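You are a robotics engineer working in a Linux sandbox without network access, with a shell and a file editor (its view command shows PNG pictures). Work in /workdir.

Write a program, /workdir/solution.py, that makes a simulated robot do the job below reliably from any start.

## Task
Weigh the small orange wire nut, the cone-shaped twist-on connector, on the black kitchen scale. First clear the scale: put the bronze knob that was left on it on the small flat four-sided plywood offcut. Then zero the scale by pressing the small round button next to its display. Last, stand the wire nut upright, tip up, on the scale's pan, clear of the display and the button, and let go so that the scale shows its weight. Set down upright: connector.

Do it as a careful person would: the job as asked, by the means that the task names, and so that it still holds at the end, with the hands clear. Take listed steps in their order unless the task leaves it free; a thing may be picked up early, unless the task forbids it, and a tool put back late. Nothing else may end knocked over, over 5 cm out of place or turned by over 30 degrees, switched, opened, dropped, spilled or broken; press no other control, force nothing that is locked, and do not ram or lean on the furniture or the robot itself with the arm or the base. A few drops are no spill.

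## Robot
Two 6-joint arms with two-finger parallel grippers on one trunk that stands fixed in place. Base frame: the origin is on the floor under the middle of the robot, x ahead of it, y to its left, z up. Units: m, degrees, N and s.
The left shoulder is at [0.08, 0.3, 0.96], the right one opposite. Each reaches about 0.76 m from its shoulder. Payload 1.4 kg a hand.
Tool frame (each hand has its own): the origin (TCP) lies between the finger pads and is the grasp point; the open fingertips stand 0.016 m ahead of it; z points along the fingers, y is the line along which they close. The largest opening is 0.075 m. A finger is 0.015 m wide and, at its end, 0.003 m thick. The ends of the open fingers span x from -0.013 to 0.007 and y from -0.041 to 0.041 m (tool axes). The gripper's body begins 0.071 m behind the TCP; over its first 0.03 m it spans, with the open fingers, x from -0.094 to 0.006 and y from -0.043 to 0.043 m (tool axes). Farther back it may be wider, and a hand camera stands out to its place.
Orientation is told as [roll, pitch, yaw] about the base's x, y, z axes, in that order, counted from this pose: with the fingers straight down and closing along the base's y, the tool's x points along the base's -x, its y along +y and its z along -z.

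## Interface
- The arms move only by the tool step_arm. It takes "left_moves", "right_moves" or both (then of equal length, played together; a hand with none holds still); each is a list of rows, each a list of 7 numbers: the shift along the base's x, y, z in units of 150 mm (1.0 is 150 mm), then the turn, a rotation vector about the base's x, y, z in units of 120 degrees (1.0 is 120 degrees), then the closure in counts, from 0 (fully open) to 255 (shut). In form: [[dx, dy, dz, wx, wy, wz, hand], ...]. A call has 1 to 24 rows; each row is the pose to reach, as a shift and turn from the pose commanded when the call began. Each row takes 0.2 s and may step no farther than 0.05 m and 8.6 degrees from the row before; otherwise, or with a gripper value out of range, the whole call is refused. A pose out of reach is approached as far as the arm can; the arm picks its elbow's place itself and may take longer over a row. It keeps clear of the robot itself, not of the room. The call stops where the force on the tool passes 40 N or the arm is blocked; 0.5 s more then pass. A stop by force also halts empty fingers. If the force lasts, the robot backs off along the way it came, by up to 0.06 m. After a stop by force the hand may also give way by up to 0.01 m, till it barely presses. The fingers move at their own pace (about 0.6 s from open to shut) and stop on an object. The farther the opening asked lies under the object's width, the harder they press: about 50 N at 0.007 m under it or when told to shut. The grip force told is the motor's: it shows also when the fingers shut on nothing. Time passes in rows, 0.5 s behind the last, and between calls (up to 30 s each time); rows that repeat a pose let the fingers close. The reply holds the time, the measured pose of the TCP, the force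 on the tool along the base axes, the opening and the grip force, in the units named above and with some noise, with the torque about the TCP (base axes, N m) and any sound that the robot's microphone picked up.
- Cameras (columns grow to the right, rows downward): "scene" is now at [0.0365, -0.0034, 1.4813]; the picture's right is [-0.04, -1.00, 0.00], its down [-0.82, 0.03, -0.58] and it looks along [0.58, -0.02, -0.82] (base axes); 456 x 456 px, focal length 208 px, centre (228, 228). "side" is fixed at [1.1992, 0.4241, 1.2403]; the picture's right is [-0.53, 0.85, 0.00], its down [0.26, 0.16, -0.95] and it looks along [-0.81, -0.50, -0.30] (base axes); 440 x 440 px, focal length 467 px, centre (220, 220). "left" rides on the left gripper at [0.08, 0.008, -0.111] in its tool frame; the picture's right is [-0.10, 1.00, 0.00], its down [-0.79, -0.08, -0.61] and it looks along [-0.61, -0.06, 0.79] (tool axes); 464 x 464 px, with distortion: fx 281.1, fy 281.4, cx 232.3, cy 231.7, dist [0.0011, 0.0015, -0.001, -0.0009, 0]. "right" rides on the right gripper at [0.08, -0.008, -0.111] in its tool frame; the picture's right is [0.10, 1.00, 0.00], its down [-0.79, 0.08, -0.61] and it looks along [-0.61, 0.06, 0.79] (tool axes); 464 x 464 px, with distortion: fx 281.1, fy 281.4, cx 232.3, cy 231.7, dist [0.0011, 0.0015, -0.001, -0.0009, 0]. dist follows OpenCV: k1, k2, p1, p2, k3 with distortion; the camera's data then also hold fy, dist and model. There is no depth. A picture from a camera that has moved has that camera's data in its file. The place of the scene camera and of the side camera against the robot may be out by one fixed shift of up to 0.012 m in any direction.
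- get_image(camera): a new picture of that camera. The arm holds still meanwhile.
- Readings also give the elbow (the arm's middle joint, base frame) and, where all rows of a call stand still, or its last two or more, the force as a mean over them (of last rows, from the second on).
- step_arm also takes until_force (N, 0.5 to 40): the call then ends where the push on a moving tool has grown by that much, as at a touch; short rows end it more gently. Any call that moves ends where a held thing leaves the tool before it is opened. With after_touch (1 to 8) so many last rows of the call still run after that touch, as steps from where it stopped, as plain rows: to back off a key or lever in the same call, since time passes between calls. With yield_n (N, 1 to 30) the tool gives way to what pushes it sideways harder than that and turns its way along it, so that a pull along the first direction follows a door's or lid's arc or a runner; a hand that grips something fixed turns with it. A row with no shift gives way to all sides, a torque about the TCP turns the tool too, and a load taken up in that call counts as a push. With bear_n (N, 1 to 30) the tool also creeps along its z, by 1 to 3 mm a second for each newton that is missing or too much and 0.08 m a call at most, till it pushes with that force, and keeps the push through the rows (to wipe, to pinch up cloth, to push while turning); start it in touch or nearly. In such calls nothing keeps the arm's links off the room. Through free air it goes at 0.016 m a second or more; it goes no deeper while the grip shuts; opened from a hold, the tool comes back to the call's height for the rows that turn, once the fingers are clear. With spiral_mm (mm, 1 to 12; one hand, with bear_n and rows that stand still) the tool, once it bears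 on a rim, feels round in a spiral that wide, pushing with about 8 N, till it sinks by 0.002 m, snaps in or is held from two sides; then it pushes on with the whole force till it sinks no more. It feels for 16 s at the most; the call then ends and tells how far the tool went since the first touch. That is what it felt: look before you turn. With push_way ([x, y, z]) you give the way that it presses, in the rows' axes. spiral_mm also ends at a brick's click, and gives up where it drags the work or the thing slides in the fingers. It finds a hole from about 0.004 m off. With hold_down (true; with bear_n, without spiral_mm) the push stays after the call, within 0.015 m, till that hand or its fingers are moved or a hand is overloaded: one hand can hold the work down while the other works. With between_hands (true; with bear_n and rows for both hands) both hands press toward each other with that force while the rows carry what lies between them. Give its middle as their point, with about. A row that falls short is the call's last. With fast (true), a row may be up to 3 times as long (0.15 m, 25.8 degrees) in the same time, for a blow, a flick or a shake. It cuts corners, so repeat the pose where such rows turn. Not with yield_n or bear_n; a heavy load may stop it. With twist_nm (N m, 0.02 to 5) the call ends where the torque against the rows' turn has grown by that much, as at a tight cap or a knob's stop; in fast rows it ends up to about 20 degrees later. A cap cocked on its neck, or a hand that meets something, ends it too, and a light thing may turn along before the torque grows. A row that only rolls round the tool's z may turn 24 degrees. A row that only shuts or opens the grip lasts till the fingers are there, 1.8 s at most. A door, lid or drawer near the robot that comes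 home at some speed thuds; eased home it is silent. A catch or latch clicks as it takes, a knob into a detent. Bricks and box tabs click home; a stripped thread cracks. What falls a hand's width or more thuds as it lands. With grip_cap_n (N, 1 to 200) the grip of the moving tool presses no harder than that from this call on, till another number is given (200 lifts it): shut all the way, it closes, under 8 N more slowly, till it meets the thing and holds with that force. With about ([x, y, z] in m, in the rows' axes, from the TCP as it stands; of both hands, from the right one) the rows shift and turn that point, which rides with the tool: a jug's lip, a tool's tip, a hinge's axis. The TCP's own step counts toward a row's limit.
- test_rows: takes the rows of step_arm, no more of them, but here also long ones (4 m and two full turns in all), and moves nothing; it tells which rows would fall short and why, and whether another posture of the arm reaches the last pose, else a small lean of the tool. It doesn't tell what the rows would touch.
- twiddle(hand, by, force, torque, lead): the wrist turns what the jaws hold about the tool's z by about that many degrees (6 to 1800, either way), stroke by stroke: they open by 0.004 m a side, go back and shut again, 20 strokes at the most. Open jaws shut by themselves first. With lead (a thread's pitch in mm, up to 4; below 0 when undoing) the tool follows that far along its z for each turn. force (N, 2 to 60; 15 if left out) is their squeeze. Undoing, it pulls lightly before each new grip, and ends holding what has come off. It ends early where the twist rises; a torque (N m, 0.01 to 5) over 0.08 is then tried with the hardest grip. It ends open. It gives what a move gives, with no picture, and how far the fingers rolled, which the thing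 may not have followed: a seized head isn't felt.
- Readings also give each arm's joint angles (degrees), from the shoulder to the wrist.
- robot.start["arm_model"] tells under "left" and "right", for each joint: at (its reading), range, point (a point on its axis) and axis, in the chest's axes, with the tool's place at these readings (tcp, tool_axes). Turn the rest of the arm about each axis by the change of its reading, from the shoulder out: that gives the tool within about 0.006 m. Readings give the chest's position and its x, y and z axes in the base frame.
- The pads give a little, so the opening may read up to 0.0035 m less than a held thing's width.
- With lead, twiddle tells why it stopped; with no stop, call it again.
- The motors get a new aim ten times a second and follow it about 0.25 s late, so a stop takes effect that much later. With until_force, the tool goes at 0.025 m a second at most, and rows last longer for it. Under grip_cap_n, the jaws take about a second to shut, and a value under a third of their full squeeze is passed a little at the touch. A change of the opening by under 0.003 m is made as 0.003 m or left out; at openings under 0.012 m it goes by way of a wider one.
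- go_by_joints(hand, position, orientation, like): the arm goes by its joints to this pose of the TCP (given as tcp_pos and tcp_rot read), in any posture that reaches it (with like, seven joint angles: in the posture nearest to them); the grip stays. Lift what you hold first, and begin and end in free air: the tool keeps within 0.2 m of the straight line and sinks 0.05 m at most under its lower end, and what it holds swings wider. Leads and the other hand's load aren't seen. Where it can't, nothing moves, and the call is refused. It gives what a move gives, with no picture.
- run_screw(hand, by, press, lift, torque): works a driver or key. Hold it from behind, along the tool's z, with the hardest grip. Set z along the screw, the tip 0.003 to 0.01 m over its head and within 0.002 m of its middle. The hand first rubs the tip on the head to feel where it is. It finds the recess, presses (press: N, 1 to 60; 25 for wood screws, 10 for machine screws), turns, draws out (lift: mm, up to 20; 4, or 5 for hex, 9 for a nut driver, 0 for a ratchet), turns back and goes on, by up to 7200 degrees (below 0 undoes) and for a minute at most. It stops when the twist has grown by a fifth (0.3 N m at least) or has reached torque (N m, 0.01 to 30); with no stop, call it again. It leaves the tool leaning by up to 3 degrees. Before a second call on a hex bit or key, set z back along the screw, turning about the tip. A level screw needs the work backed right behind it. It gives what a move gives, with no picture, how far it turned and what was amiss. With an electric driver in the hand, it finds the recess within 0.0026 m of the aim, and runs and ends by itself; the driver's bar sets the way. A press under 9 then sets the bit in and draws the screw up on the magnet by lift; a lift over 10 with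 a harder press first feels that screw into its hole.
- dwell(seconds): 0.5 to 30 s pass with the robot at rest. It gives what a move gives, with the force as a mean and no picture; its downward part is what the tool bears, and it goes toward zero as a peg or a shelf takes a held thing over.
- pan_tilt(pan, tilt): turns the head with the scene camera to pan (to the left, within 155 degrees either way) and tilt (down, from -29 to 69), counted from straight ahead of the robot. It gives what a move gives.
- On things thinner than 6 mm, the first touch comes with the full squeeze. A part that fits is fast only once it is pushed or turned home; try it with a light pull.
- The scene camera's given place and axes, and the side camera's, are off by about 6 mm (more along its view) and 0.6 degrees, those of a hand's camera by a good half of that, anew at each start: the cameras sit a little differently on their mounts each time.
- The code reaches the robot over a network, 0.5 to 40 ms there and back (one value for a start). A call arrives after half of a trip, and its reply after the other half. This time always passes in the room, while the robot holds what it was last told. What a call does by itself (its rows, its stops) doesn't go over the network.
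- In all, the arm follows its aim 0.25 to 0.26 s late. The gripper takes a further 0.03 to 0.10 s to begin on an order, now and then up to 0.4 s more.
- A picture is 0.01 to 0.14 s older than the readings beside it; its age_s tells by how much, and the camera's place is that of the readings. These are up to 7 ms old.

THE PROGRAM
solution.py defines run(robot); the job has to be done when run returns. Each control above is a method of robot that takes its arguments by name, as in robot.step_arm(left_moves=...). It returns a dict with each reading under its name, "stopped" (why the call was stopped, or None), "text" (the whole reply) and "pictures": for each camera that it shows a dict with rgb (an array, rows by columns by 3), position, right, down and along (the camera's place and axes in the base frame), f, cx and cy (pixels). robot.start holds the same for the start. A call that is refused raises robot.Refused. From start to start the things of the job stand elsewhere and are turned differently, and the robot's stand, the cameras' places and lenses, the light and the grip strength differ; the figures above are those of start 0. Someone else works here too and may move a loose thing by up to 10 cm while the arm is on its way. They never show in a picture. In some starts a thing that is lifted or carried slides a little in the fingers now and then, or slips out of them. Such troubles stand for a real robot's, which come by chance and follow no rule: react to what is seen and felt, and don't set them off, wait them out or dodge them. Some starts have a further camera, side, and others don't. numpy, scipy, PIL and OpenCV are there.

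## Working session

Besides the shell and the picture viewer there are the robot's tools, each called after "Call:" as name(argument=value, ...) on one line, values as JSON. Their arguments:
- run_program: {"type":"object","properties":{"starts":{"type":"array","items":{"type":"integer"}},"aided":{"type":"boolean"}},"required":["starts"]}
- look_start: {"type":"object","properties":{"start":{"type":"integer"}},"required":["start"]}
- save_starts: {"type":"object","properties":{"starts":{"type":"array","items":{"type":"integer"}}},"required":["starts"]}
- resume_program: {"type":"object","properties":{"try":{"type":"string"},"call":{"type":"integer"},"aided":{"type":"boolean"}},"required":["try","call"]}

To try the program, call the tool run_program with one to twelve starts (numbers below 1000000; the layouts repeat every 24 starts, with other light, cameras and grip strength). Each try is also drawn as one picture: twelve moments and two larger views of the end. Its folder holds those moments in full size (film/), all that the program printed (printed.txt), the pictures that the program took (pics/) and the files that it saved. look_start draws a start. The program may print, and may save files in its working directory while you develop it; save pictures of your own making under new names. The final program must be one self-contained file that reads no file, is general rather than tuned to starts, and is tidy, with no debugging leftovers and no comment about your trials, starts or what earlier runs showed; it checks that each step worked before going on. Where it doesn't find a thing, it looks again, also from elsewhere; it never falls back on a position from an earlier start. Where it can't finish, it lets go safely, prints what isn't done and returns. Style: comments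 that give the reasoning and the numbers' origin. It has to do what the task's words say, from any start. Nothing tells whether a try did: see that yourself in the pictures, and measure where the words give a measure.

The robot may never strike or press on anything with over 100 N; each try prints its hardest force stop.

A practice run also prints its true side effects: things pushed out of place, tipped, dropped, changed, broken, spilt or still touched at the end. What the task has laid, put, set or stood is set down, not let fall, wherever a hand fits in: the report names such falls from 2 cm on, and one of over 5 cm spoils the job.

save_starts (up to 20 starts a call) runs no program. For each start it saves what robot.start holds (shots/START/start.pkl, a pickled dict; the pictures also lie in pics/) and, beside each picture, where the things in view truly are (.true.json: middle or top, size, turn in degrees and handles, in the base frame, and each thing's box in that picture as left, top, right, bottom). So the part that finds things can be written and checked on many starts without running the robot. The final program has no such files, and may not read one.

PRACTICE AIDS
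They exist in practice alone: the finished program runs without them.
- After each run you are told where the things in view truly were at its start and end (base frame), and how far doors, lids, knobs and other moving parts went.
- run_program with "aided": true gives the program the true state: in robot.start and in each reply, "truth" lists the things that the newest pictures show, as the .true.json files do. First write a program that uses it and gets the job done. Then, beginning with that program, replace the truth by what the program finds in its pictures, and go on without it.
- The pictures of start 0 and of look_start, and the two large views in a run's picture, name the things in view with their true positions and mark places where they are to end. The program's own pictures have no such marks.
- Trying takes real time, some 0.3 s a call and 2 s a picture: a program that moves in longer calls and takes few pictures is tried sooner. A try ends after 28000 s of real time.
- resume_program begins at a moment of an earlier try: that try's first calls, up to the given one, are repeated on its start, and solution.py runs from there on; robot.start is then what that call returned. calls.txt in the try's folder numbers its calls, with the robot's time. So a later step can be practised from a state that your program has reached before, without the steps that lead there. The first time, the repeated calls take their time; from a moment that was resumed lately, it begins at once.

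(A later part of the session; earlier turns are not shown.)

```bash
cd /workdir && cat src/a_base.py src/b_vision.py
```

```text
"""Weigh the wire nut: knob from the scale onto the offcut, tare, nut upright onto the pan.

The arms' readings are off by up to 6 degrees and 25 mm, so the scale serves as the landmark.
The head camera gives the rough layout. Each hand picture is then matched to the scale's
outline, which tells where that hand truly is, and to the outline of the thing to be handled.
Lengths are in metres and angles in degrees, unless a name or comment says otherwise.
"""
from itertools import cycle, product

import cv2
import numpy as np
from scipy import ndimage
from scipy.spatial.transform import Rotation

MM = 0.001
UP = np.array([0.0, 0.0, 1.0])

# Sizes of the things, as measured in close pictures.
SCALE_HALF = np.array([110, 85]) * MM       # the scale's x runs from the display to the far end
SCALE_HEIGHT = 18 * MM
SCALE_CORNER, SCALE_PLATE = 18 * MM, 5.5 * MM
DISPLAY_AT, DISPLAY_HALF = np.array([-86.5, -0.5, 0]) * MM, np.array([12.3, 31]) * MM
BUTTON_AT, BUTTON_RADIUS = np.array([-86, -55, 3]) * MM, 9 * MM
PAN_AT, PAN_HALF = np.array([18, 0, 0]) * MM, np.array([70, 73]) * MM
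OFFCUT_CORNERS = np.array([(50, -35, 0), (46, 25, 0), (-50, 39, 0), (-50, -30, 0)]) * MM    # from its pencil cross
OFFCUT_HALF, OFFCUT_HEIGHT = np.array([49, 32.5]) * MM, 18 * MM     # the rectangle that comes nearest
# Knob and nut are turned shapes: (height, radius) from the foot upward.
KNOB = np.array([(2, 16), (8, 15.2), (13, 5.8), (23, 5), (27, 8.8)]) * MM   # a chamfer hides its lowest 2 mm
NUT = np.array([(0, 8), (25, 4)]) * MM
# Only a first guess at a workbench's height; the scale's size in the picture settles it.
BENCH_GUESS = 0.88


class Failure(Exception):
    """A step that could not be done."""


def unit(v):
    return v / (np.linalg.norm(v, axis=-1, keepdims=True) + 1e-12)


def turn(vector):
    """Matrix of a rotation vector given in radians."""
    return cv2.Rodrigues(np.asarray(vector, float))[0]


def turn_between(a, b):
    """Rotation vector (radians, base axes) that takes the axes a to the axes b."""
    return Rotation.from_matrix(b @ a.T).as_rotvec()


def about_z(degrees):
    return turn(np.radians(degrees) * UP)


def grid(half_x, half_y, step):
    """Level points that fill a rectangle around the origin."""
    xs, ys = (np.linspace(-h, h, 2 * int(h / step) + 1) for h in (half_x, half_y))
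    return np.array([(x, y, 0.0) for x in xs for y in ys])


class Slab:
    """A flat box on the bench, known by the middle of its top face and its yaw."""

    def __init__(self, top, yaw, half):
        self.top, self.yaw, self.half = np.array(top, float), float(yaw), half
        self.axes = about_z(yaw)

    def both_ways(self):
        return self, Slab(self.top, self.yaw + 180, self.half)

    def to_world(self, points):
        return self.top + points @ self.axes.T

    def to_local(self, points):
        return (points - self.top) @ self.axes

    def outside(self, points):
        """How far points lie outside the edge, seen from above; negative inside."""
        over = np.abs(self.to_local(points)[..., :2]) - self.half
        return np.linalg.norm(np.maximum(over, 0), axis=-1) + np.minimum(over.max(-1), 0)

    def hides(self, points, eye):
        """Which points lie behind the slab's top face, seen from the eye."""
        share = (self.top[2] - points[:, 2:]) / (eye[2] - points[:, 2:])
        return (share[:, 0] > 0.01) & (self.outside(points + share * (eye - points)) < 0)

    def distance(self, points):
        """How far points lie from the slab itself; negative inside."""
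        beside, above = self.outside(points), points[..., 2] - self.top[2]
        return np.hypot(np.maximum(beside, 0), np.maximum(above, 0)) + np.minimum(np.maximum(beside, above), 0)


# ---------------------------------------------------------------- pictures and outlines

class View:
    """One picture with its camera, and the cue images that outlines are matched to."""

    def __init__(self, shot):
        self.eye = np.array(shot["position"], float)
        self.axes = Rotation.from_matrix(np.array([shot["right"], shot["down"], shot["along"]]).T).as_matrix()
        self.focal = np.array([shot["f"], shot.get("fy", shot["f"])])
        self.centre = np.array([shot["cx"], shot["cy"]]) - 0.5    # pixel middles are whole numbers
        self.dist = np.array(shot.get("dist", np.zeros(5)), float)
        self.rgb = cv2.GaussianBlur(np.asarray(shot["rgb"], np.float32), (0, 0), 0.7)
        self.free = np.zeros(self.rgb.shape[:2], np.uint8)        # 1 where the own hand hides nothing
        self.free[3:-3, 3:-3] = 1

    def project(self, points):
        local = (points - self.eye) @ self.axes
        flat = np.clip(local[..., :2] / np.maximum(local[..., 2:], MM), -3, 3)
        x, y = flat[..., 0], flat[..., 1]
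        r2 = x * x + y * y
        k1, k2, p1, p2, _ = self.dist
        bent = flat * (1 + k1 * r2 + k2 * r2 * r2)[..., None] + np.stack(
            [2 * p1 * x * y + p2 * (r2 + 2 * x * x), p1 * (r2 + 2 * y * y) + 2 * p2 * x * y], -1)
        return bent * self.focal + self.centre

    def rays(self, pixels):
        """Directions through pixels, in the camera's own axes."""
        matrix = np.array([[self.focal[0], 0, self.centre[0]], [0, self.focal[1], self.centre[1]], [0, 0, 1]])
        flat = cv2.undistortPoints(np.array(pixels, float).reshape(-1, 1, 2), matrix, self.dist)[:, 0]
        return np.c_[flat, np.ones(len(flat))]

    def shows(self, pixels):
        index = np.clip(np.round(pixels), 0, np.array(self.free.shape[::-1]) - 1).astype(int)
        return self.free[index[..., 1], index[..., 0]] > 0


def sample(image, pixels):
    """Bilinear values of an image at an array of pixel positions."""
    flat = np.asarray(pixels, np.float32).reshape(-1, 2)
    padded = np.resize(flat, (-(-len(flat) // 512), 512, 2))       # remap wants a picture-shaped map
    values = cv2.remap(image, padded, None, cv2.INTER_LINEAR, borderMode=cv2.BORDER_REPLICATE)
    return values.reshape(-1, *image.shape[2:])[:len(flat)].reshape(pixels.shape[:-1] + image.shape[2:])


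class Outline:
    """Points on the edges of a thing, each with the edge's direction and the way out of the thing."""

    def __init__(self, points, along, outward):
        self.points, self.along, self.outward = points, along, outward

    def __add__(self, other):
        return Outline(*(np.r_[a, b] for a, b in zip(vars(self).values(), vars(other).values())))

    def __getitem__(self, which):
        return Outline(*(a[which] for a in vars(self).values()))

    def placed(self, origin, axes):
        return Outline(origin + self.points @ axes.T, self.along @ axes.T, self.outward @ axes.T)

    def normals(self, project):
        """Unit normals of the edges in the picture, pointing out of the thing."""
        here = project(self.points)
        normal = unit((project(self.points + 0.1 * MM * self.along) - here)[:, ::-1] * [1, -1])
        out = project(self.points + 0.1 * MM * self.outward) - here
        return normal * np.where((normal * out).sum(1) < 0, -1, 1)[:, None]


def four_sided(corners, step, radius=0.0):
    """Level outline through four corners (counter-clockwise), grown by a radius that rounds them."""
    points, outward = [], []
    for start, end in zip(corners, np.roll(corners, -1, axis=0)):
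        normal, count = np.cross(unit(end - start), UP), round(np.linalg.norm(end - start) / step)
        for share in (np.arange(count) + 0.5) / count:
            outward.append(normal)
            points.append(start + share * (end - start) + radius * normal)
        for angle in (np.arange(4) + 0.5) * 90 / 4 if radius else ():
            outward.append(about_z(angle) @ normal)
            points.append(end + radius * outward[-1])
    return Outline(np.array(points), np.cross(UP, outward), np.array(outward))


def rectangle(half, step, radius=0.0):
    return four_sided(np.array([(1, -1, 0), (1, 1, 0), (-1, 1, 0), (-1, -1, 0)]) * np.r_[half - radius, 0], step, radius)


def scale_outlines(scale, eye):
    """The plate's rim and the display's frame, both with "outward" leading from dark to light.

    On the near sides the black ends at the plate's lower edge, but only from above: a flat view
    shows the dark base under it. Very near points are left out, too; the rim's bevel tells there.
    """
    rim = rectangle(SCALE_HALF, 6 * MM, SCALE_CORNER).placed(scale.top, scale.axes)
    beyond, height = ((eye - rim.points) * rim.outward).sum(1), eye[2] - scale.top[2]
    rim.points[beyond > 0, 2] -= SCALE_PLATE
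    frame = rectangle(DISPLAY_HALF, 4 * MM).placed(scale.to_world(DISPLAY_AT), scale.axes)
    frame.outward *= -1
    return rim[(height > 0.7 * beyond) & (np.linalg.norm(rim.points - eye, axis=1) > 0.08)], frame


def offcut_outline(offcut, eye):
    """The top face's edges, and the foot of the sides that face the camera."""
    top = four_sided(OFFCUT_CORNERS, 5 * MM).placed(offcut.top, offcut.axes)
    facing = (unit(eye - top.points) * top.outward).sum(1) > 0.1
    return top + top[facing].placed(-OFFCUT_HEIGHT * UP, np.eye(3))


def turned_outline(profile, foot, axis, eye):
    """Visible rings and flanks of a turned shape whose foot is at the origin, seen as if it were at foot."""
    toward = unit(eye - foot - axis * profile[-1, 0] / 2)
    rise = toward @ axis
    front = unit(toward - rise * axis)
    side, level = np.cross(axis, front), np.sqrt(max(1 - rise ** 2, 1e-9))
    parts = []

    def spoke(angle):
        return np.cos(angle) * front + np.sin(angle) * side

    for height, radius in profile[[0, 1, -1] if len(profile) > 2 else [0, 1]]:
        for angle in np.linspace(0, 2 * np.pi, int(1.5 * radius / MM) + 8, endpoint=False):
            away = spoke(angle) + axis * (-1 if height == profile[0, 0] else 1)
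            parts.append((height * axis + radius * spoke(angle), spoke(angle + np.pi / 2), away))
    for (z0, r0), (z1, r1) in zip(profile, profile[1:]):
        grazing = (r1 - r0) * rise / ((z1 - z0) * level)    # cosine of the angle where sight touches the band
        count = round(np.hypot(z1 - z0, r1 - r0) / (1.5 * MM))
        for angle in np.arccos(grazing) * np.array([1, -1]) if abs(grazing) < 1 else ():
            low, high = z0 * axis + r0 * spoke(angle), z1 * axis + r1 * spoke(angle)
            parts += [(low + (high - low) * (i + 0.5) / count, unit(high - low), spoke(angle)) for i in range(count)]
    outline = Outline(*map(np.array, zip(*parts)))
    # A point is hidden where its line of sight runs through the shape.
    sight = outline.points[:, None] + np.arange(1, 32)[:, None] * MM * toward
    height = sight @ axis
    radius = np.linalg.norm(sight - height[..., None] * axis, axis=-1)
    inside = radius < np.interp(height, *profile.T, left=-1, right=-1) - 0.3 * MM
    return outline[~inside.any(1)]


def contrast(cue, pixels, apart):
    """The cue's change across pixels. A plain cue is known to rise outward; of colours, any change counts."""
    change = sample(cue, pixels + apart) - sample(cue, pixels - apart)
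    return change if cue.ndim == 2 else np.linalg.norm(change, axis=-1)


def edge_strength(cue, pixels, normals):
    """The rise along each normal, and how much like an edge (0 to 1) that is.

    A cue is scaled so that a rise of 1 over two pixels is just clear of the grain.
    """
    rise, drift = np.maximum(contrast(cue, pixels, normals), 0), contrast(cue, pixels, normals[..., ::-1] * [1, -1])
    return rise, np.maximum(rise ** 2 - drift ** 2, 0) / (rise ** 2 + drift ** 2 + 1)


def shifted(points, pivot, x):
    """Where points seem to be, if the camera is shifted by x[:3] and turned by x[3:] about the pivot."""
    return pivot + (points - pivot - x[:3]) @ turn(x[3:])


def snap(view, parts, pivot, spread, widths, x=np.zeros(6)):
    """Fit the shift and turn x that lays outlines on the picture's edges.

    parts is a list of (outline, cue), and x has a Gaussian prior around zero with the covariance
    spread. Each outline point is drawn to the edges within the next of the widths (pixels), so
    the fit tightens step by step. Returns x, its covariance, the share of visible points that
    ended on an edge, and the number of visible points.
    """
    prior = np.linalg.inv(spread)

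    def project(points, change=0.0):
        return view.project(shifted(points, pivot, x + change))

    for width in widths:
        offsets = np.linspace(-2.5, 2.5, 21) * width
        information, pull, found, seen = prior.copy(), -prior @ x, 0.0, 0
        for outline, cue in parts:
            outline = outline[view.shows(project(outline.points))]
            if not len(outline.points):
                continue
            pixels, normals = project(outline.points), outline.normals(project)
            rise, likeness = edge_strength(cue, pixels[:, None] + offsets[:, None] * normals[:, None], normals[:, None])
            weight = likeness * rise ** 2 * np.exp(-0.5 * (offsets / width) ** 2) + 1e-9
            gap = weight @ offsets / weight.sum(1)
            trust = (weight * likeness).sum(1) / weight.sum(1) / (1 + (gap / width) ** 2) ** 2
            slope = np.array([((project(outline.points, change) - pixels) * normals).sum(1)
                              for change in np.eye(6) * 1e-5]).T / 1e-5
            # Neighbouring points err together, so each counts as good to 1.5 pixels at best.
            weighted = slope.T * trust / max(1.5, width) ** 2
            information += weighted @ slope
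            pull += weighted @ gap
            found, seen = found + trust.sum(), seen + len(trust)
        x = x + np.linalg.solve(information, pull)
    return x, np.linalg.inv(information), found / max(seen, 1), seen


def search(view, parts, pivot, spread):
    """For when the nearest edges may be the wrong ones: the best x, begun from many drawn from the spread."""
    tries = np.random.default_rng(0).multivariate_normal(np.zeros(6), spread, 3000)
    score = np.zeros(len(tries))
    for outline, cue in parts:
        outline, cue = outline[::2], cv2.GaussianBlur(cue, (0, 0), 3)
        pixels = view.project(np.array([shifted(outline.points, pivot, x) for x in tries]))
        score += (np.clip(contrast(cue, pixels, 7 * outline.normals(view.project)), -4, 4) * view.shows(pixels)).sum(1)
    fits = [snap(view, parts, pivot, spread, (10, 8, 6, 5, 4, 3, 2, 2, 1.5)[skip:], start)
            for start in [np.zeros(6), *tries[np.argsort(-score)[:8]]] for skip in (0, 4)]
    return max(fits, key=lambda fit: fit[2] * fit[3])[0]
```

```bash
cd /workdir && cat src/c_find.py src/d_arm.py
```

```text
# ---------------------------------------------------------------- finding the things

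def warm_cue(view):
    """Rises from the black plate to the wood, and hardly to the plate's glare, which is grey."""
    return (view.rgb[..., 0] - 0.8 * view.rgb[..., 2]) / 6


def wood_cue(view):
    """Places edges less exactly, but red over blue isn't misled by the shadow under the plate's rim."""
    return np.log((view.rgb[..., 0] + 15) / (view.rgb[..., 2] + 15)) / 0.035 + 0.4 * warm_cue(view)


def colour_cue(view):
    """Log colours, so that dark things' edges count as much as those of light wood.

    Smooth changes are taken out: shadows, and the lamp's glare, which is as big and round as the knob.
    """
    colours = np.log(view.rgb + 20) / 0.053
    return colours - cv2.GaussianBlur(colours, (0, 0), 5)


def orange_cue(view):
    """Red over green: 0.1 to 0.3 on wood, 0.5 and more on the nut, whatever the brightness."""
    red, green, _ = cv2.split(view.rgb)
    return np.log((red + 10) / (green + 10))


def nut_cue(view):
    """Low on bright orange alone: not on wood, nor on the nut's dim mirror image in the pan."""
    return (1.3 * view.rgb[..., 1] - view.rgb[..., 0]) / 6


def bench_map(view, image, height, step):
    """The image laid out on a level plane in front of the robot, and that plane's points."""
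    xs, ys = np.arange(0.33, 1.0, step), np.arange(-0.75, 0.75, step)
    points = np.stack(np.broadcast_arrays(xs[:, None], ys, height), -1)
    return sample(image, view.project(points)), points


def peaks(score, points, count, apart):
    """Indices of the best places within the arms' reach, no two of them closer than apart."""
    from_shoulder = np.hypot(points[..., 0] - 0.08, np.abs(points[..., 1]) - 0.3)
    score, found = np.where((from_shoulder < 0.8) & (points[..., 0] > 0.4), score, -np.inf), []
    for _ in range(count):
        found.append(np.unravel_index(score.argmax(), score.shape))
        score[np.linalg.norm(points - points[found[-1]], axis=-1) < apart] = -np.inf
    return found


def rectangles(view, image, half, height, band, count):
    """Places where a rectangle of the given size is higher in the image than all four of its surroundings."""
    step = 2.5 * MM
    plan, points = bench_map(view, image, height, step)
    reach = int((np.linalg.norm(half) + band) / step) + 1
    cells = np.moveaxis(np.mgrid[-reach:reach + 1, -reach:reach + 1], 0, -1) * step
    yaws, scores = np.arange(-90, 90, 5), []
    for yaw in yaws:
        local, sides = cells @ about_z(yaw)[:2, :2], []
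        for axis, sign in ((0, 1), (0, -1), (1, 1), (1, -1)):
            over = sign * local[..., axis] - half[axis]
            beside = np.abs(local[..., 1 - axis]) < half[1 - axis] - step
            inner, outer = beside & (over < 0) & (over > -2 * band), beside & (over > 0) & (over < band)
            sides.append(cv2.filter2D(plan, -1, np.float32(inner / inner.sum() - outer / outer.sum())))
        scores.append(np.min(sides, 0) + 0.25 * np.mean(sides, 0))
    best, which = np.max(scores, 0), np.argmax(scores, 0)
    return [(best[i], Slab(points[i], yaws[which[i]], half)) for i in peaks(best, points, count, half[1])]


def fit_slab(view, slab, parts, spread, widths, start=np.zeros(6)):
    """The slab shifted and turned till its outline lies on the edges, the match and the points seen."""
    x, _, match, seen = snap(view, parts, slab.top, spread, widths, start)
    return Slab(shifted(slab.top, slab.top, x), slab.yaw - np.degrees(x[5]), slab.half), match, seen


def spread_of(level, height, tilt=0.01, yaw=0.01):
    """Covariance of a shift and turn, from its standard deviations."""
    return np.diag([level, level, height, *np.radians([tilt, tilt, yaw])]) ** 2


def scale_parts(view, scale, rim_cue):
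    return list(zip(scale_outlines(scale, view.eye), (rim_cue(view), view.rgb[..., 1] / 12)))


def find_scale(view):
    """The scale in a head picture: a dark rectangle with the display at one end."""
    warm = warm_cue(view)
    dark = -np.clip(warm / np.percentile(warm, 70), 0, 0.6)
    fits = [fit_slab(view, slab, scale_parts(view, slab, warm_cue), spread_of(0.02, 0.02, yaw=6), (2, 2, 1.5, 1, 1, 0.7, 0.7, 0.7))
            for _, rough in rectangles(view, dark, SCALE_HALF, BENCH_GUESS + SCALE_HEIGHT, 12 * MM, 3)
            for slab in rough.both_ways()]
    scale, match, _ = max(fits, key=lambda fit: fit[1] * fit[2])
    if match < 0.5:
        raise Failure("the scale is nowhere to be seen")
    return scale


def fit_offcut(view, roughs, lost):
    """The best fit of the offcut near any of some rough places, and how well it matches (0 to 1).

    lost is for hand pictures: away from the scale, a hand may be off by 2 cm and 3 degrees.
    """
    fits, cue = [], 1.5 * colour_cue(view)
    spread = spread_of(10 * MM, 5 * MM, 1.5, 4) if lost else spread_of(6 * MM, 2 * MM, yaw=6)
    for rough in roughs:
        outline = offcut_outline(rough, view.eye)
        start = search(view, [(outline, cue)], rough.top, spread) if lost else np.zeros(6)
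        offcut, match, seen = fit_slab(view, rough, [(outline, cue)], spread, (1.2, 1, 1, 0.8), start)
        fits.append((offcut, match * min(1, 2 * seen / len(outline.points))))
    return max(fits, key=lambda fit: fit[1])


def offcut_guesses(view, scale):
    """Pale, plain patches of the offcut's shape in a head picture, the likeliest first."""
    pale, guesses = np.log(view.rgb[..., 1] + 10), []
    for paler, rough in rectangles(view, pale, OFFCUT_HALF, scale.top[2] - SCALE_HEIGHT + OFFCUT_HEIGHT, 8 * MM, 30):
        # The plywood's face varies by 3 % at most, the bench's grain by more.
        mottle = sample(pale, view.project(rough.to_world(grid(*(OFFCUT_HALF - 10 * MM), 4 * MM)))).std()
        if scale.outside(rough.top) > 0 and mottle < 0.1:
            offcut, match = fit_offcut(view, rough.both_ways(), lost=False)
            guesses.append((match + 0.5 * min(paler, 0.3) - 3 * mottle, offcut))
    return [offcut for score, offcut in sorted(guesses, key=lambda guess: -guess[0])[:3] if score > 0.35]


def nut_guesses(view, scale):
    """Small orange spots in a head picture, the likeliest first."""
    step, bench = 2 * MM, scale.top[2] - SCALE_HEIGHT
    plan, points = bench_map(view, orange_cue(view), bench + NUT[-1, 0] / 2, step)
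    around = np.hypot(*np.mgrid[-13:14, -13:14]) * step
    # Measured against the most orange of its surroundings, a pencil or a handle doesn't stand out.
    spot = cv2.GaussianBlur(plan, (0, 0), 1) - cv2.dilate(plan, np.uint8((around > 22 * MM) & (around < 26 * MM)))
    return [np.r_[points[i][:2], bench] for i in peaks(spot, points, 3, 30 * MM) if spot[i] > 0.08]


def search_turned(view, profile, axis, feet, cue):
    """Among many places for a turned shape's foot, the best one of each 4 cm cell, the best first."""
    found, cells = [], np.round(feet[:, :2] / 0.04).astype(int)
    for cell in np.unique(cells, axis=0):
        places = feet[(cells == cell).all(1)]
        outline = turned_outline(profile, places.mean(0), axis, view.eye)[::2]
        normals = outline.placed(places.mean(0), np.eye(3)).normals(view.project)
        pixels = view.project(places[:, None] + outline.points)
        likeness = edge_strength(cue, pixels, normals)[1]
        score = (likeness * view.shows(pixels)).mean(1)
        found.append((score.max(), places[score.argmax()]))
    return [foot for score, foot in sorted(found, key=lambda item: -item[0])]


def fit_turned(view, profile, axis, foot, cue):
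    """A turned shape's foot fitted to the edges near a rough place, and how well it matches (0 to 1)."""
    outline = turned_outline(profile, foot, axis, view.eye).placed(foot, np.eye(3))
    x, _, match, seen = snap(view, [(outline, cue)], foot, spread_of(5 * MM, 3 * MM), (2, 1.5, 1, 1, 1, 0.8))
    return foot - x[:3], match * min(1, 2.5 * seen / len(outline.points))


def track_turned(view, profile, axis, foot, reach, cue):
    """The same, after a search across the line of sight; the distance then comes from the apparent size."""
    sight = unit(foot - view.eye)
    side = unit(np.cross(UP, sight))
    across = grid(reach, 0.7 * reach, 0.8 * MM) @ np.array([side, np.cross(sight, side), sight])
    rough = search_turned(view, profile, axis, foot + across, 1.5 * cv2.GaussianBlur(cue, (0, 0), 1))
    return max((fit_turned(view, profile, axis, place, cue) for place in [foot] + rough[:3]), key=lambda fit: fit[1])


def fit_camera(view, scale, spread, lost):
    """The shift and turn of a hand camera that lays the scale's outline on the picture, as snap gives them."""
    parts = scale_parts(view, scale, wood_cue)
    if lost:
        rough = search(view, parts, view.eye, spread)
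    else:
        rough = snap(view, parts, view.eye, spread, (6, 5, 4, 3, 2, 2))[0]
    return snap(view, scale_parts(view, scale, warm_cue), view.eye, spread, (1.5, 1.5, 1, 1, 1), rough)


# ---------------------------------------------------------------- one arm

FINGERS_DOWN = np.diag([-1.0, 1.0, -1.0])       # the tool's axes at roll, pitch and yaw 0
FULL_GAP = 75 * MM
# One finger's corners in tool axes, with y counted outward from its pad: a wedge, measured in the hand picture.
FINGER = np.array([(7, 0, 16), (7, 3, 16), (-4, 0, 16), (7, 6, -10), (7, 27, -65), (7, 0, -70), (-45, 0, -50)]) * MM
FINGER_APEX = np.array([6.5, 39, 15.5]) * MM    # the open finger's outermost point, as its camera sees it
CAMERA_BOX = np.array(list(product((-13, 13), (-13, 13), (-22, 0)))) * MM      # in its own axes; felt on the bench
GRIPPER_BOX = np.array(list(product((-94, 6), (-43, 43), (-101, -71)))) * MM   # from the manual
# How far each joint trails its aim (degrees), measured with slow sweeps to and fro.
FRICTION = np.array([0.2, 0.75, 0.3, 0.25, 0.3, 0.3])
ELBOW, LEAST_BEND = 2, 31   # with a straighter elbow the arm no longer follows its rows truly
JOINT_STEP = 4.5    # degrees a row; after faster moves the links drift on for a second, unseen by the motors
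# What the readings may be off by: an offset of each joint (radians) and a shift of the shoulder, which
# last, and a wobble of the tool (backlash, flex), which changes with each move.
LASTING = np.r_[np.radians([1.5, 1.5, 1.5, 2, 2, 2]), 12 * MM, 12 * MM, 12 * MM]
WOBBLE = np.r_[1.5 * MM, 2.5 * MM, 2 * MM, np.radians([0.4, 0.3, 0.4])]


class Arm:
    """Moves one hand. Poses are true ones, in the scale's world; self.error turns them into readings."""

    def __init__(self, robot, side):
        self.robot, self.side, self.sign = robot, side, 1 if side == "left" else -1
        model = robot.start["arm_model"][side]
        chest = np.array(robot.start["chest position"])
        self.used = [i for i, axis in enumerate(model["axis"]) if np.linalg.norm(axis) > 0.5]
        self.rest = np.array(model["at"], float)[self.used]
        self.limits = np.array(model["range"], float)[self.used].T + [[3], [-3]]
        self.limits[0, ELBOW] = LEAST_BEND
        self.pivots = np.array(model["point"])[self.used] + chest
        self.hinges = unit(np.array(model["axis"], float)[self.used])
        self.rest_pose = np.array(model["tcp"]) + chest, Rotation.from_matrix(np.array(model["tool_axes"]).T).as_matrix()
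        self.forget_error()
        # The camera as the manual gives it: tipped by 37.8 degrees toward the fingers, 5.6 degrees askew.
        self.lens = np.array([80.4, 8 * self.sign, -110.5]) * MM
        self.lens_axes = about_z(5.6 * self.sign) @ turn([0, np.radians(-37.8), 0]) @ about_z(90)
        self.lens_true = self.lens
        self.aim, self.aim_joints, self.closure = None, None, 0
        self.absorb(robot.start)

    def forget_error(self):
        self.error, self.doubt = np.zeros(15), np.diag(np.r_[LASTING, WOBBLE]) ** 2

    # -- kinematics

    def forward(self, joints):
        """Position and axes of the tool at these joint angles, and the Jacobian (per radian)."""
        axes, shift, pivots, hinges = np.eye(3), np.zeros(3), [], []
        for pivot, hinge, angle in zip(self.pivots, self.hinges, np.radians(joints - self.rest)):
            pivots.append(axes @ pivot + shift)
            hinges.append(axes @ hinge)
            axes = axes @ turn(hinge * angle)
            shift = pivots[-1] - axes @ pivot
        position = axes @ self.rest_pose[0] + shift
        return position, axes @ self.rest_pose[1], np.c_[np.cross(hinges, position - np.array(pivots)), hinges].T

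    def inverse(self, position, axes, joints, offset=0.0, limits=(-360, 360)):
        """Joint angles within the limits for which joints + offset come nearest to this pose, and the miss."""
        lever = np.array([1, 1, 1, 0.1, 0.1, 0.1])      # a radian counts as 0.1 m
        joints = np.clip(joints, *limits)
        for _ in range(40):
            here, here_axes, jacobian = self.forward(joints + offset)
            miss, jacobian = np.r_[position - here, turn_between(here_axes, axes)] * lever, jacobian * lever[:, None]
            for _ in range(2):      # the second time without the joints that are at a limit
                step = np.degrees(jacobian.T @ np.linalg.solve(jacobian @ jacobian.T + 2e-5 * np.eye(6), miss))
                jacobian[:, (joints <= limits[0]) & (step < 0) | (joints >= limits[1]) & (step > 0)] = 0
            if np.abs(step).max() < 0.003:
                break
            joints = np.clip(joints + step / max(1, np.abs(step).max() / 15), *limits)
        return joints, np.linalg.norm(miss)

    def joints_for(self, position, axes, seed=None):
        """Joint readings at which the tool truly has this pose, and the miss."""
        return self.inverse(position - self.error[6:9] - self.error[9:12], turn(-self.error[12:]) @ axes,
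                            self.rest if seed is None else seed, np.degrees(self.error[:6]), self.limits)

    def pose(self):
        position, axes, _ = self.forward(self.joints + np.degrees(self.error[:6]))
        return position + self.error[6:9] + self.error[9:12], turn(self.error[12:]) @ axes

    def facing(self, point, pitch, roll=0.0, swing=0.0):
        """Tool axes that point away from the shoulder toward a point, pitched up from straight down."""
        dx, dy = (point - self.pivots[0])[:2]
        heading = np.degrees(np.arctan2(dy, dx)) + swing
        return about_z(heading) @ turn([0, -np.radians(pitch), 0]) @ FINGERS_DOWN @ about_z(roll)

    # -- moving

    def absorb(self, reply):
        """Take over the readings. The TCP is given more finely than the joints, so they are solved from it."""
        position = np.array(reply[self.side + "_tcp_pos"], float)
        axes = Rotation.from_euler("xyz", reply[self.side + "_tcp_rot"], degrees=True).as_matrix() @ FINGERS_DOWN
        self.joints = self.inverse(position, axes, np.array(reply[self.side + "_joint angles"], float)[self.used])[0]
        self.gap = reply[self.side + "_finger_gap"]
        self.reply = reply

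    def anchor(self, joints):
        """Go by the joints, which also makes the commanded pose known; rows only count from it."""
        position, axes, _ = self.forward(joints)
        like = np.zeros(7)
        like[self.used] = joints
        angles = Rotation.from_matrix(axes @ FINGERS_DOWN).as_euler("xyz", degrees=True)
        self.absorb(self.robot.go_by_joints(hand=self.side, position=position.tolist(), orientation=angles.tolist(),
                                            like=like.tolist()))
        self.aim, self.aim_joints = (position, axes), joints

    def play(self, path, **options):
        """Command a list of joint angles as rows, each well within the robot's limits for a row."""
        poses, last = [self.aim], self.aim_joints
        for joints in path:
            ends = poses[-1], self.forward(joints)
            parts = int(max(np.linalg.norm(ends[1][0] - ends[0][0]) / 0.04, np.abs(joints - last).max() / JOINT_STEP,
                            np.degrees(np.linalg.norm(turn_between(ends[0][1], ends[1][1]))) / 7)) + 1
            poses += [self.forward(last + (joints - last) * (i + 1) / parts)[:2] for i in range(parts)]
            last = joints
        for first in range(1, len(poses), 24):
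            chunk = poses[first:first + 24]
            rows = [[*((position - self.aim[0]) / 0.15).tolist(),
                     *(np.degrees(turn_between(self.aim[1], axes)) / 120).tolist(), self.closure]
                    for position, axes in chunk]
            self.absorb(self.robot.step_arm(**{self.side + "_moves": rows}, **options))
            self.aim = chunk[-1]
            why = self.reply["stopped"]
            if why:
                self.anchor(self.joints)
                raise Failure(f"the {self.side} arm was stopped: {why}")
        self.aim_joints = path[-1]

    def move(self, position, axes, step=0.02):
        """Go straight to a pose, step metres a row, with each joint aimed ahead by its friction."""
        start, start_axes = self.pose()
        shift, spin = position - start, turn_between(start_axes, axes)
        count = int(max(np.linalg.norm(shift) / step, np.linalg.norm(spin) / (5 * step))) + 1
        joints, lead, path = self.joints, self.aim_joints - self.joints, []
        if count > 2:
            lead = np.clip(lead, -1.3 * FRICTION, 1.3 * FRICTION)
        for share in np.arange(1, count + 1) / count:
            following = self.joints_for(start + share * shift, turn(share * spin) @ start_axes, joints)[0]
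            way = np.sign(following - joints) * (np.abs(following - joints) > 0.03)
            lead = np.where(way == 0, lead, way * np.maximum(way * lead, 0.85 * FRICTION))
            joints = following
            path.append(joints + lead)
        self.play(path + 2 * path[-1:])

    def reach(self, position, axes, step, within, tries=3):
        """Move, and correct till the readings are there. A joint that sticks is aimed farther each time."""
        for _ in range(tries):
            self.move(position, axes, step)
            if np.linalg.norm(self.pose()[0] - position) < within:
                break

    def grip(self, gap, force=20):
        self.closure = int(round(255 * (1 - gap / FULL_GAP)))
        self.play([self.aim_joints] * 4, grip_cap_n=force)

    # -- seeing

    def calibrate_lens(self, shot):
        """The camera sits some millimetres off its mount; the two open fingertips in its picture tell by how much."""
        view = View(shot)
        view.eye, view.axes = self.lens, self.lens_axes     # all in tool axes
        warm = view.rgb[..., 0] - 0.6 * view.rgb[..., 2]
        apexes = FINGER_APEX * np.array([[1, -1, 1], [1, 1, 1]])
        rays = []
        for column, row in np.round(view.project(apexes)).astype(int):
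            patch = warm[row - 35:row + 65, column - 32:column + 32]
            dark = cv2.resize(patch, None, fx=4, fy=4, interpolation=cv2.INTER_CUBIC) < (
                np.percentile(patch, 5) + np.median(patch[:20])) / 2
            labels = ndimage.label(dark)[0]
            rows, columns = np.nonzero(labels == np.bincount(labels[-1], dark[-1]).argmax())
            tip = (columns[rows < rows.min() + 8].mean() + 0.5) / 4 - 0.5, rows.min() / 4 - 0.5
            rays.append(self.lens_axes @ view.rays(np.add(tip, (column - 32, row - 35)))[0])
        lengths = np.linalg.lstsq(np.c_[-rays[0], rays[1]], apexes[1] - apexes[0], rcond=None)[0]
        lens = np.mean(apexes - lengths[:, None] * rays, axis=0)
        if np.linalg.norm(lens - self.lens) < 20 * MM:
            self.lens_true = lens

    def fingers(self, gap):
        """The corners of both fingers in tool axes."""
        return [(FINGER + [0, gap / 2, 0]) * [1, sign, 1] for sign in (1, -1)]

    def hull(self, gap):
        """Points in tool axes on what may touch first: the fingers' edges, the camera, the gripper's body."""
        fingers = [corners[a] + share * (corners[b] - corners[a]) for corners in self.fingers(gap)
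                   for a, b in ((0, 2), (1, 3), (3, 4), (2, 6)) for share in (0, 0.33, 0.67, 1)]
        return np.r_[fingers, self.lens_true + CAMERA_BOX @ self.lens_axes.T, GRIPPER_BOX]

    def place_camera(self, view):
        position, axes = self.pose()
        view.eye, view.axes = position + axes @ self.lens_true, axes @ self.lens_axes

    def look(self, scale, lost=False):
        """A hand picture, with the arm's error brought up to date from the scale's outline in it."""
        view = View(self.robot.get_image(camera=self.side)["pictures"][self.side])
        view.eye, view.axes, hidden = self.lens_true, self.lens_axes, np.zeros_like(view.free)
        for corners in self.fingers(self.gap):
            pixels = np.round(view.project(corners)).astype(np.int32)
            cv2.fillConvexPoly(hidden, cv2.convexHull(pixels), 1)
        hidden[int(view.centre[1] + 0.3 * view.focal[1]):] = 1     # the gripper's body
        view.free[cv2.dilate(hidden, np.ones((9, 9), np.uint8)) > 0] = 0

        fade = np.r_[np.ones(9), np.full(6, 0.7)]
        self.error = self.error * fade
        self.doubt = self.doubt * np.outer(fade, fade) + np.diag(np.r_[0.02 * LASTING, 0.7 * WOBBLE]) ** 2
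        self.place_camera(view)
        position, _, jacobian = self.forward(self.joints + np.degrees(self.error[:6]))
        effect = np.c_[jacobian, np.eye(6, 3), np.eye(6)]           # of the errors on the tool's pose ...
        effect[:3] += np.cross(effect[3:].T, view.eye - position).T  # ... and so on the camera's
        spread = effect @ self.doubt @ effect.T
        change, remaining, view.match, view.seen = fit_camera(view, scale, spread, lost)
        if view.match > 0.4 and view.seen > 15 and view.eye[2] > scale.top[2] + 15 * MM:
            gain = self.doubt @ effect.T @ np.linalg.inv(spread)
            self.error = self.error + gain @ change
            self.doubt = self.doubt - gain @ (spread - remaining) @ gain.T
            self.place_camera(view)
        return view
```

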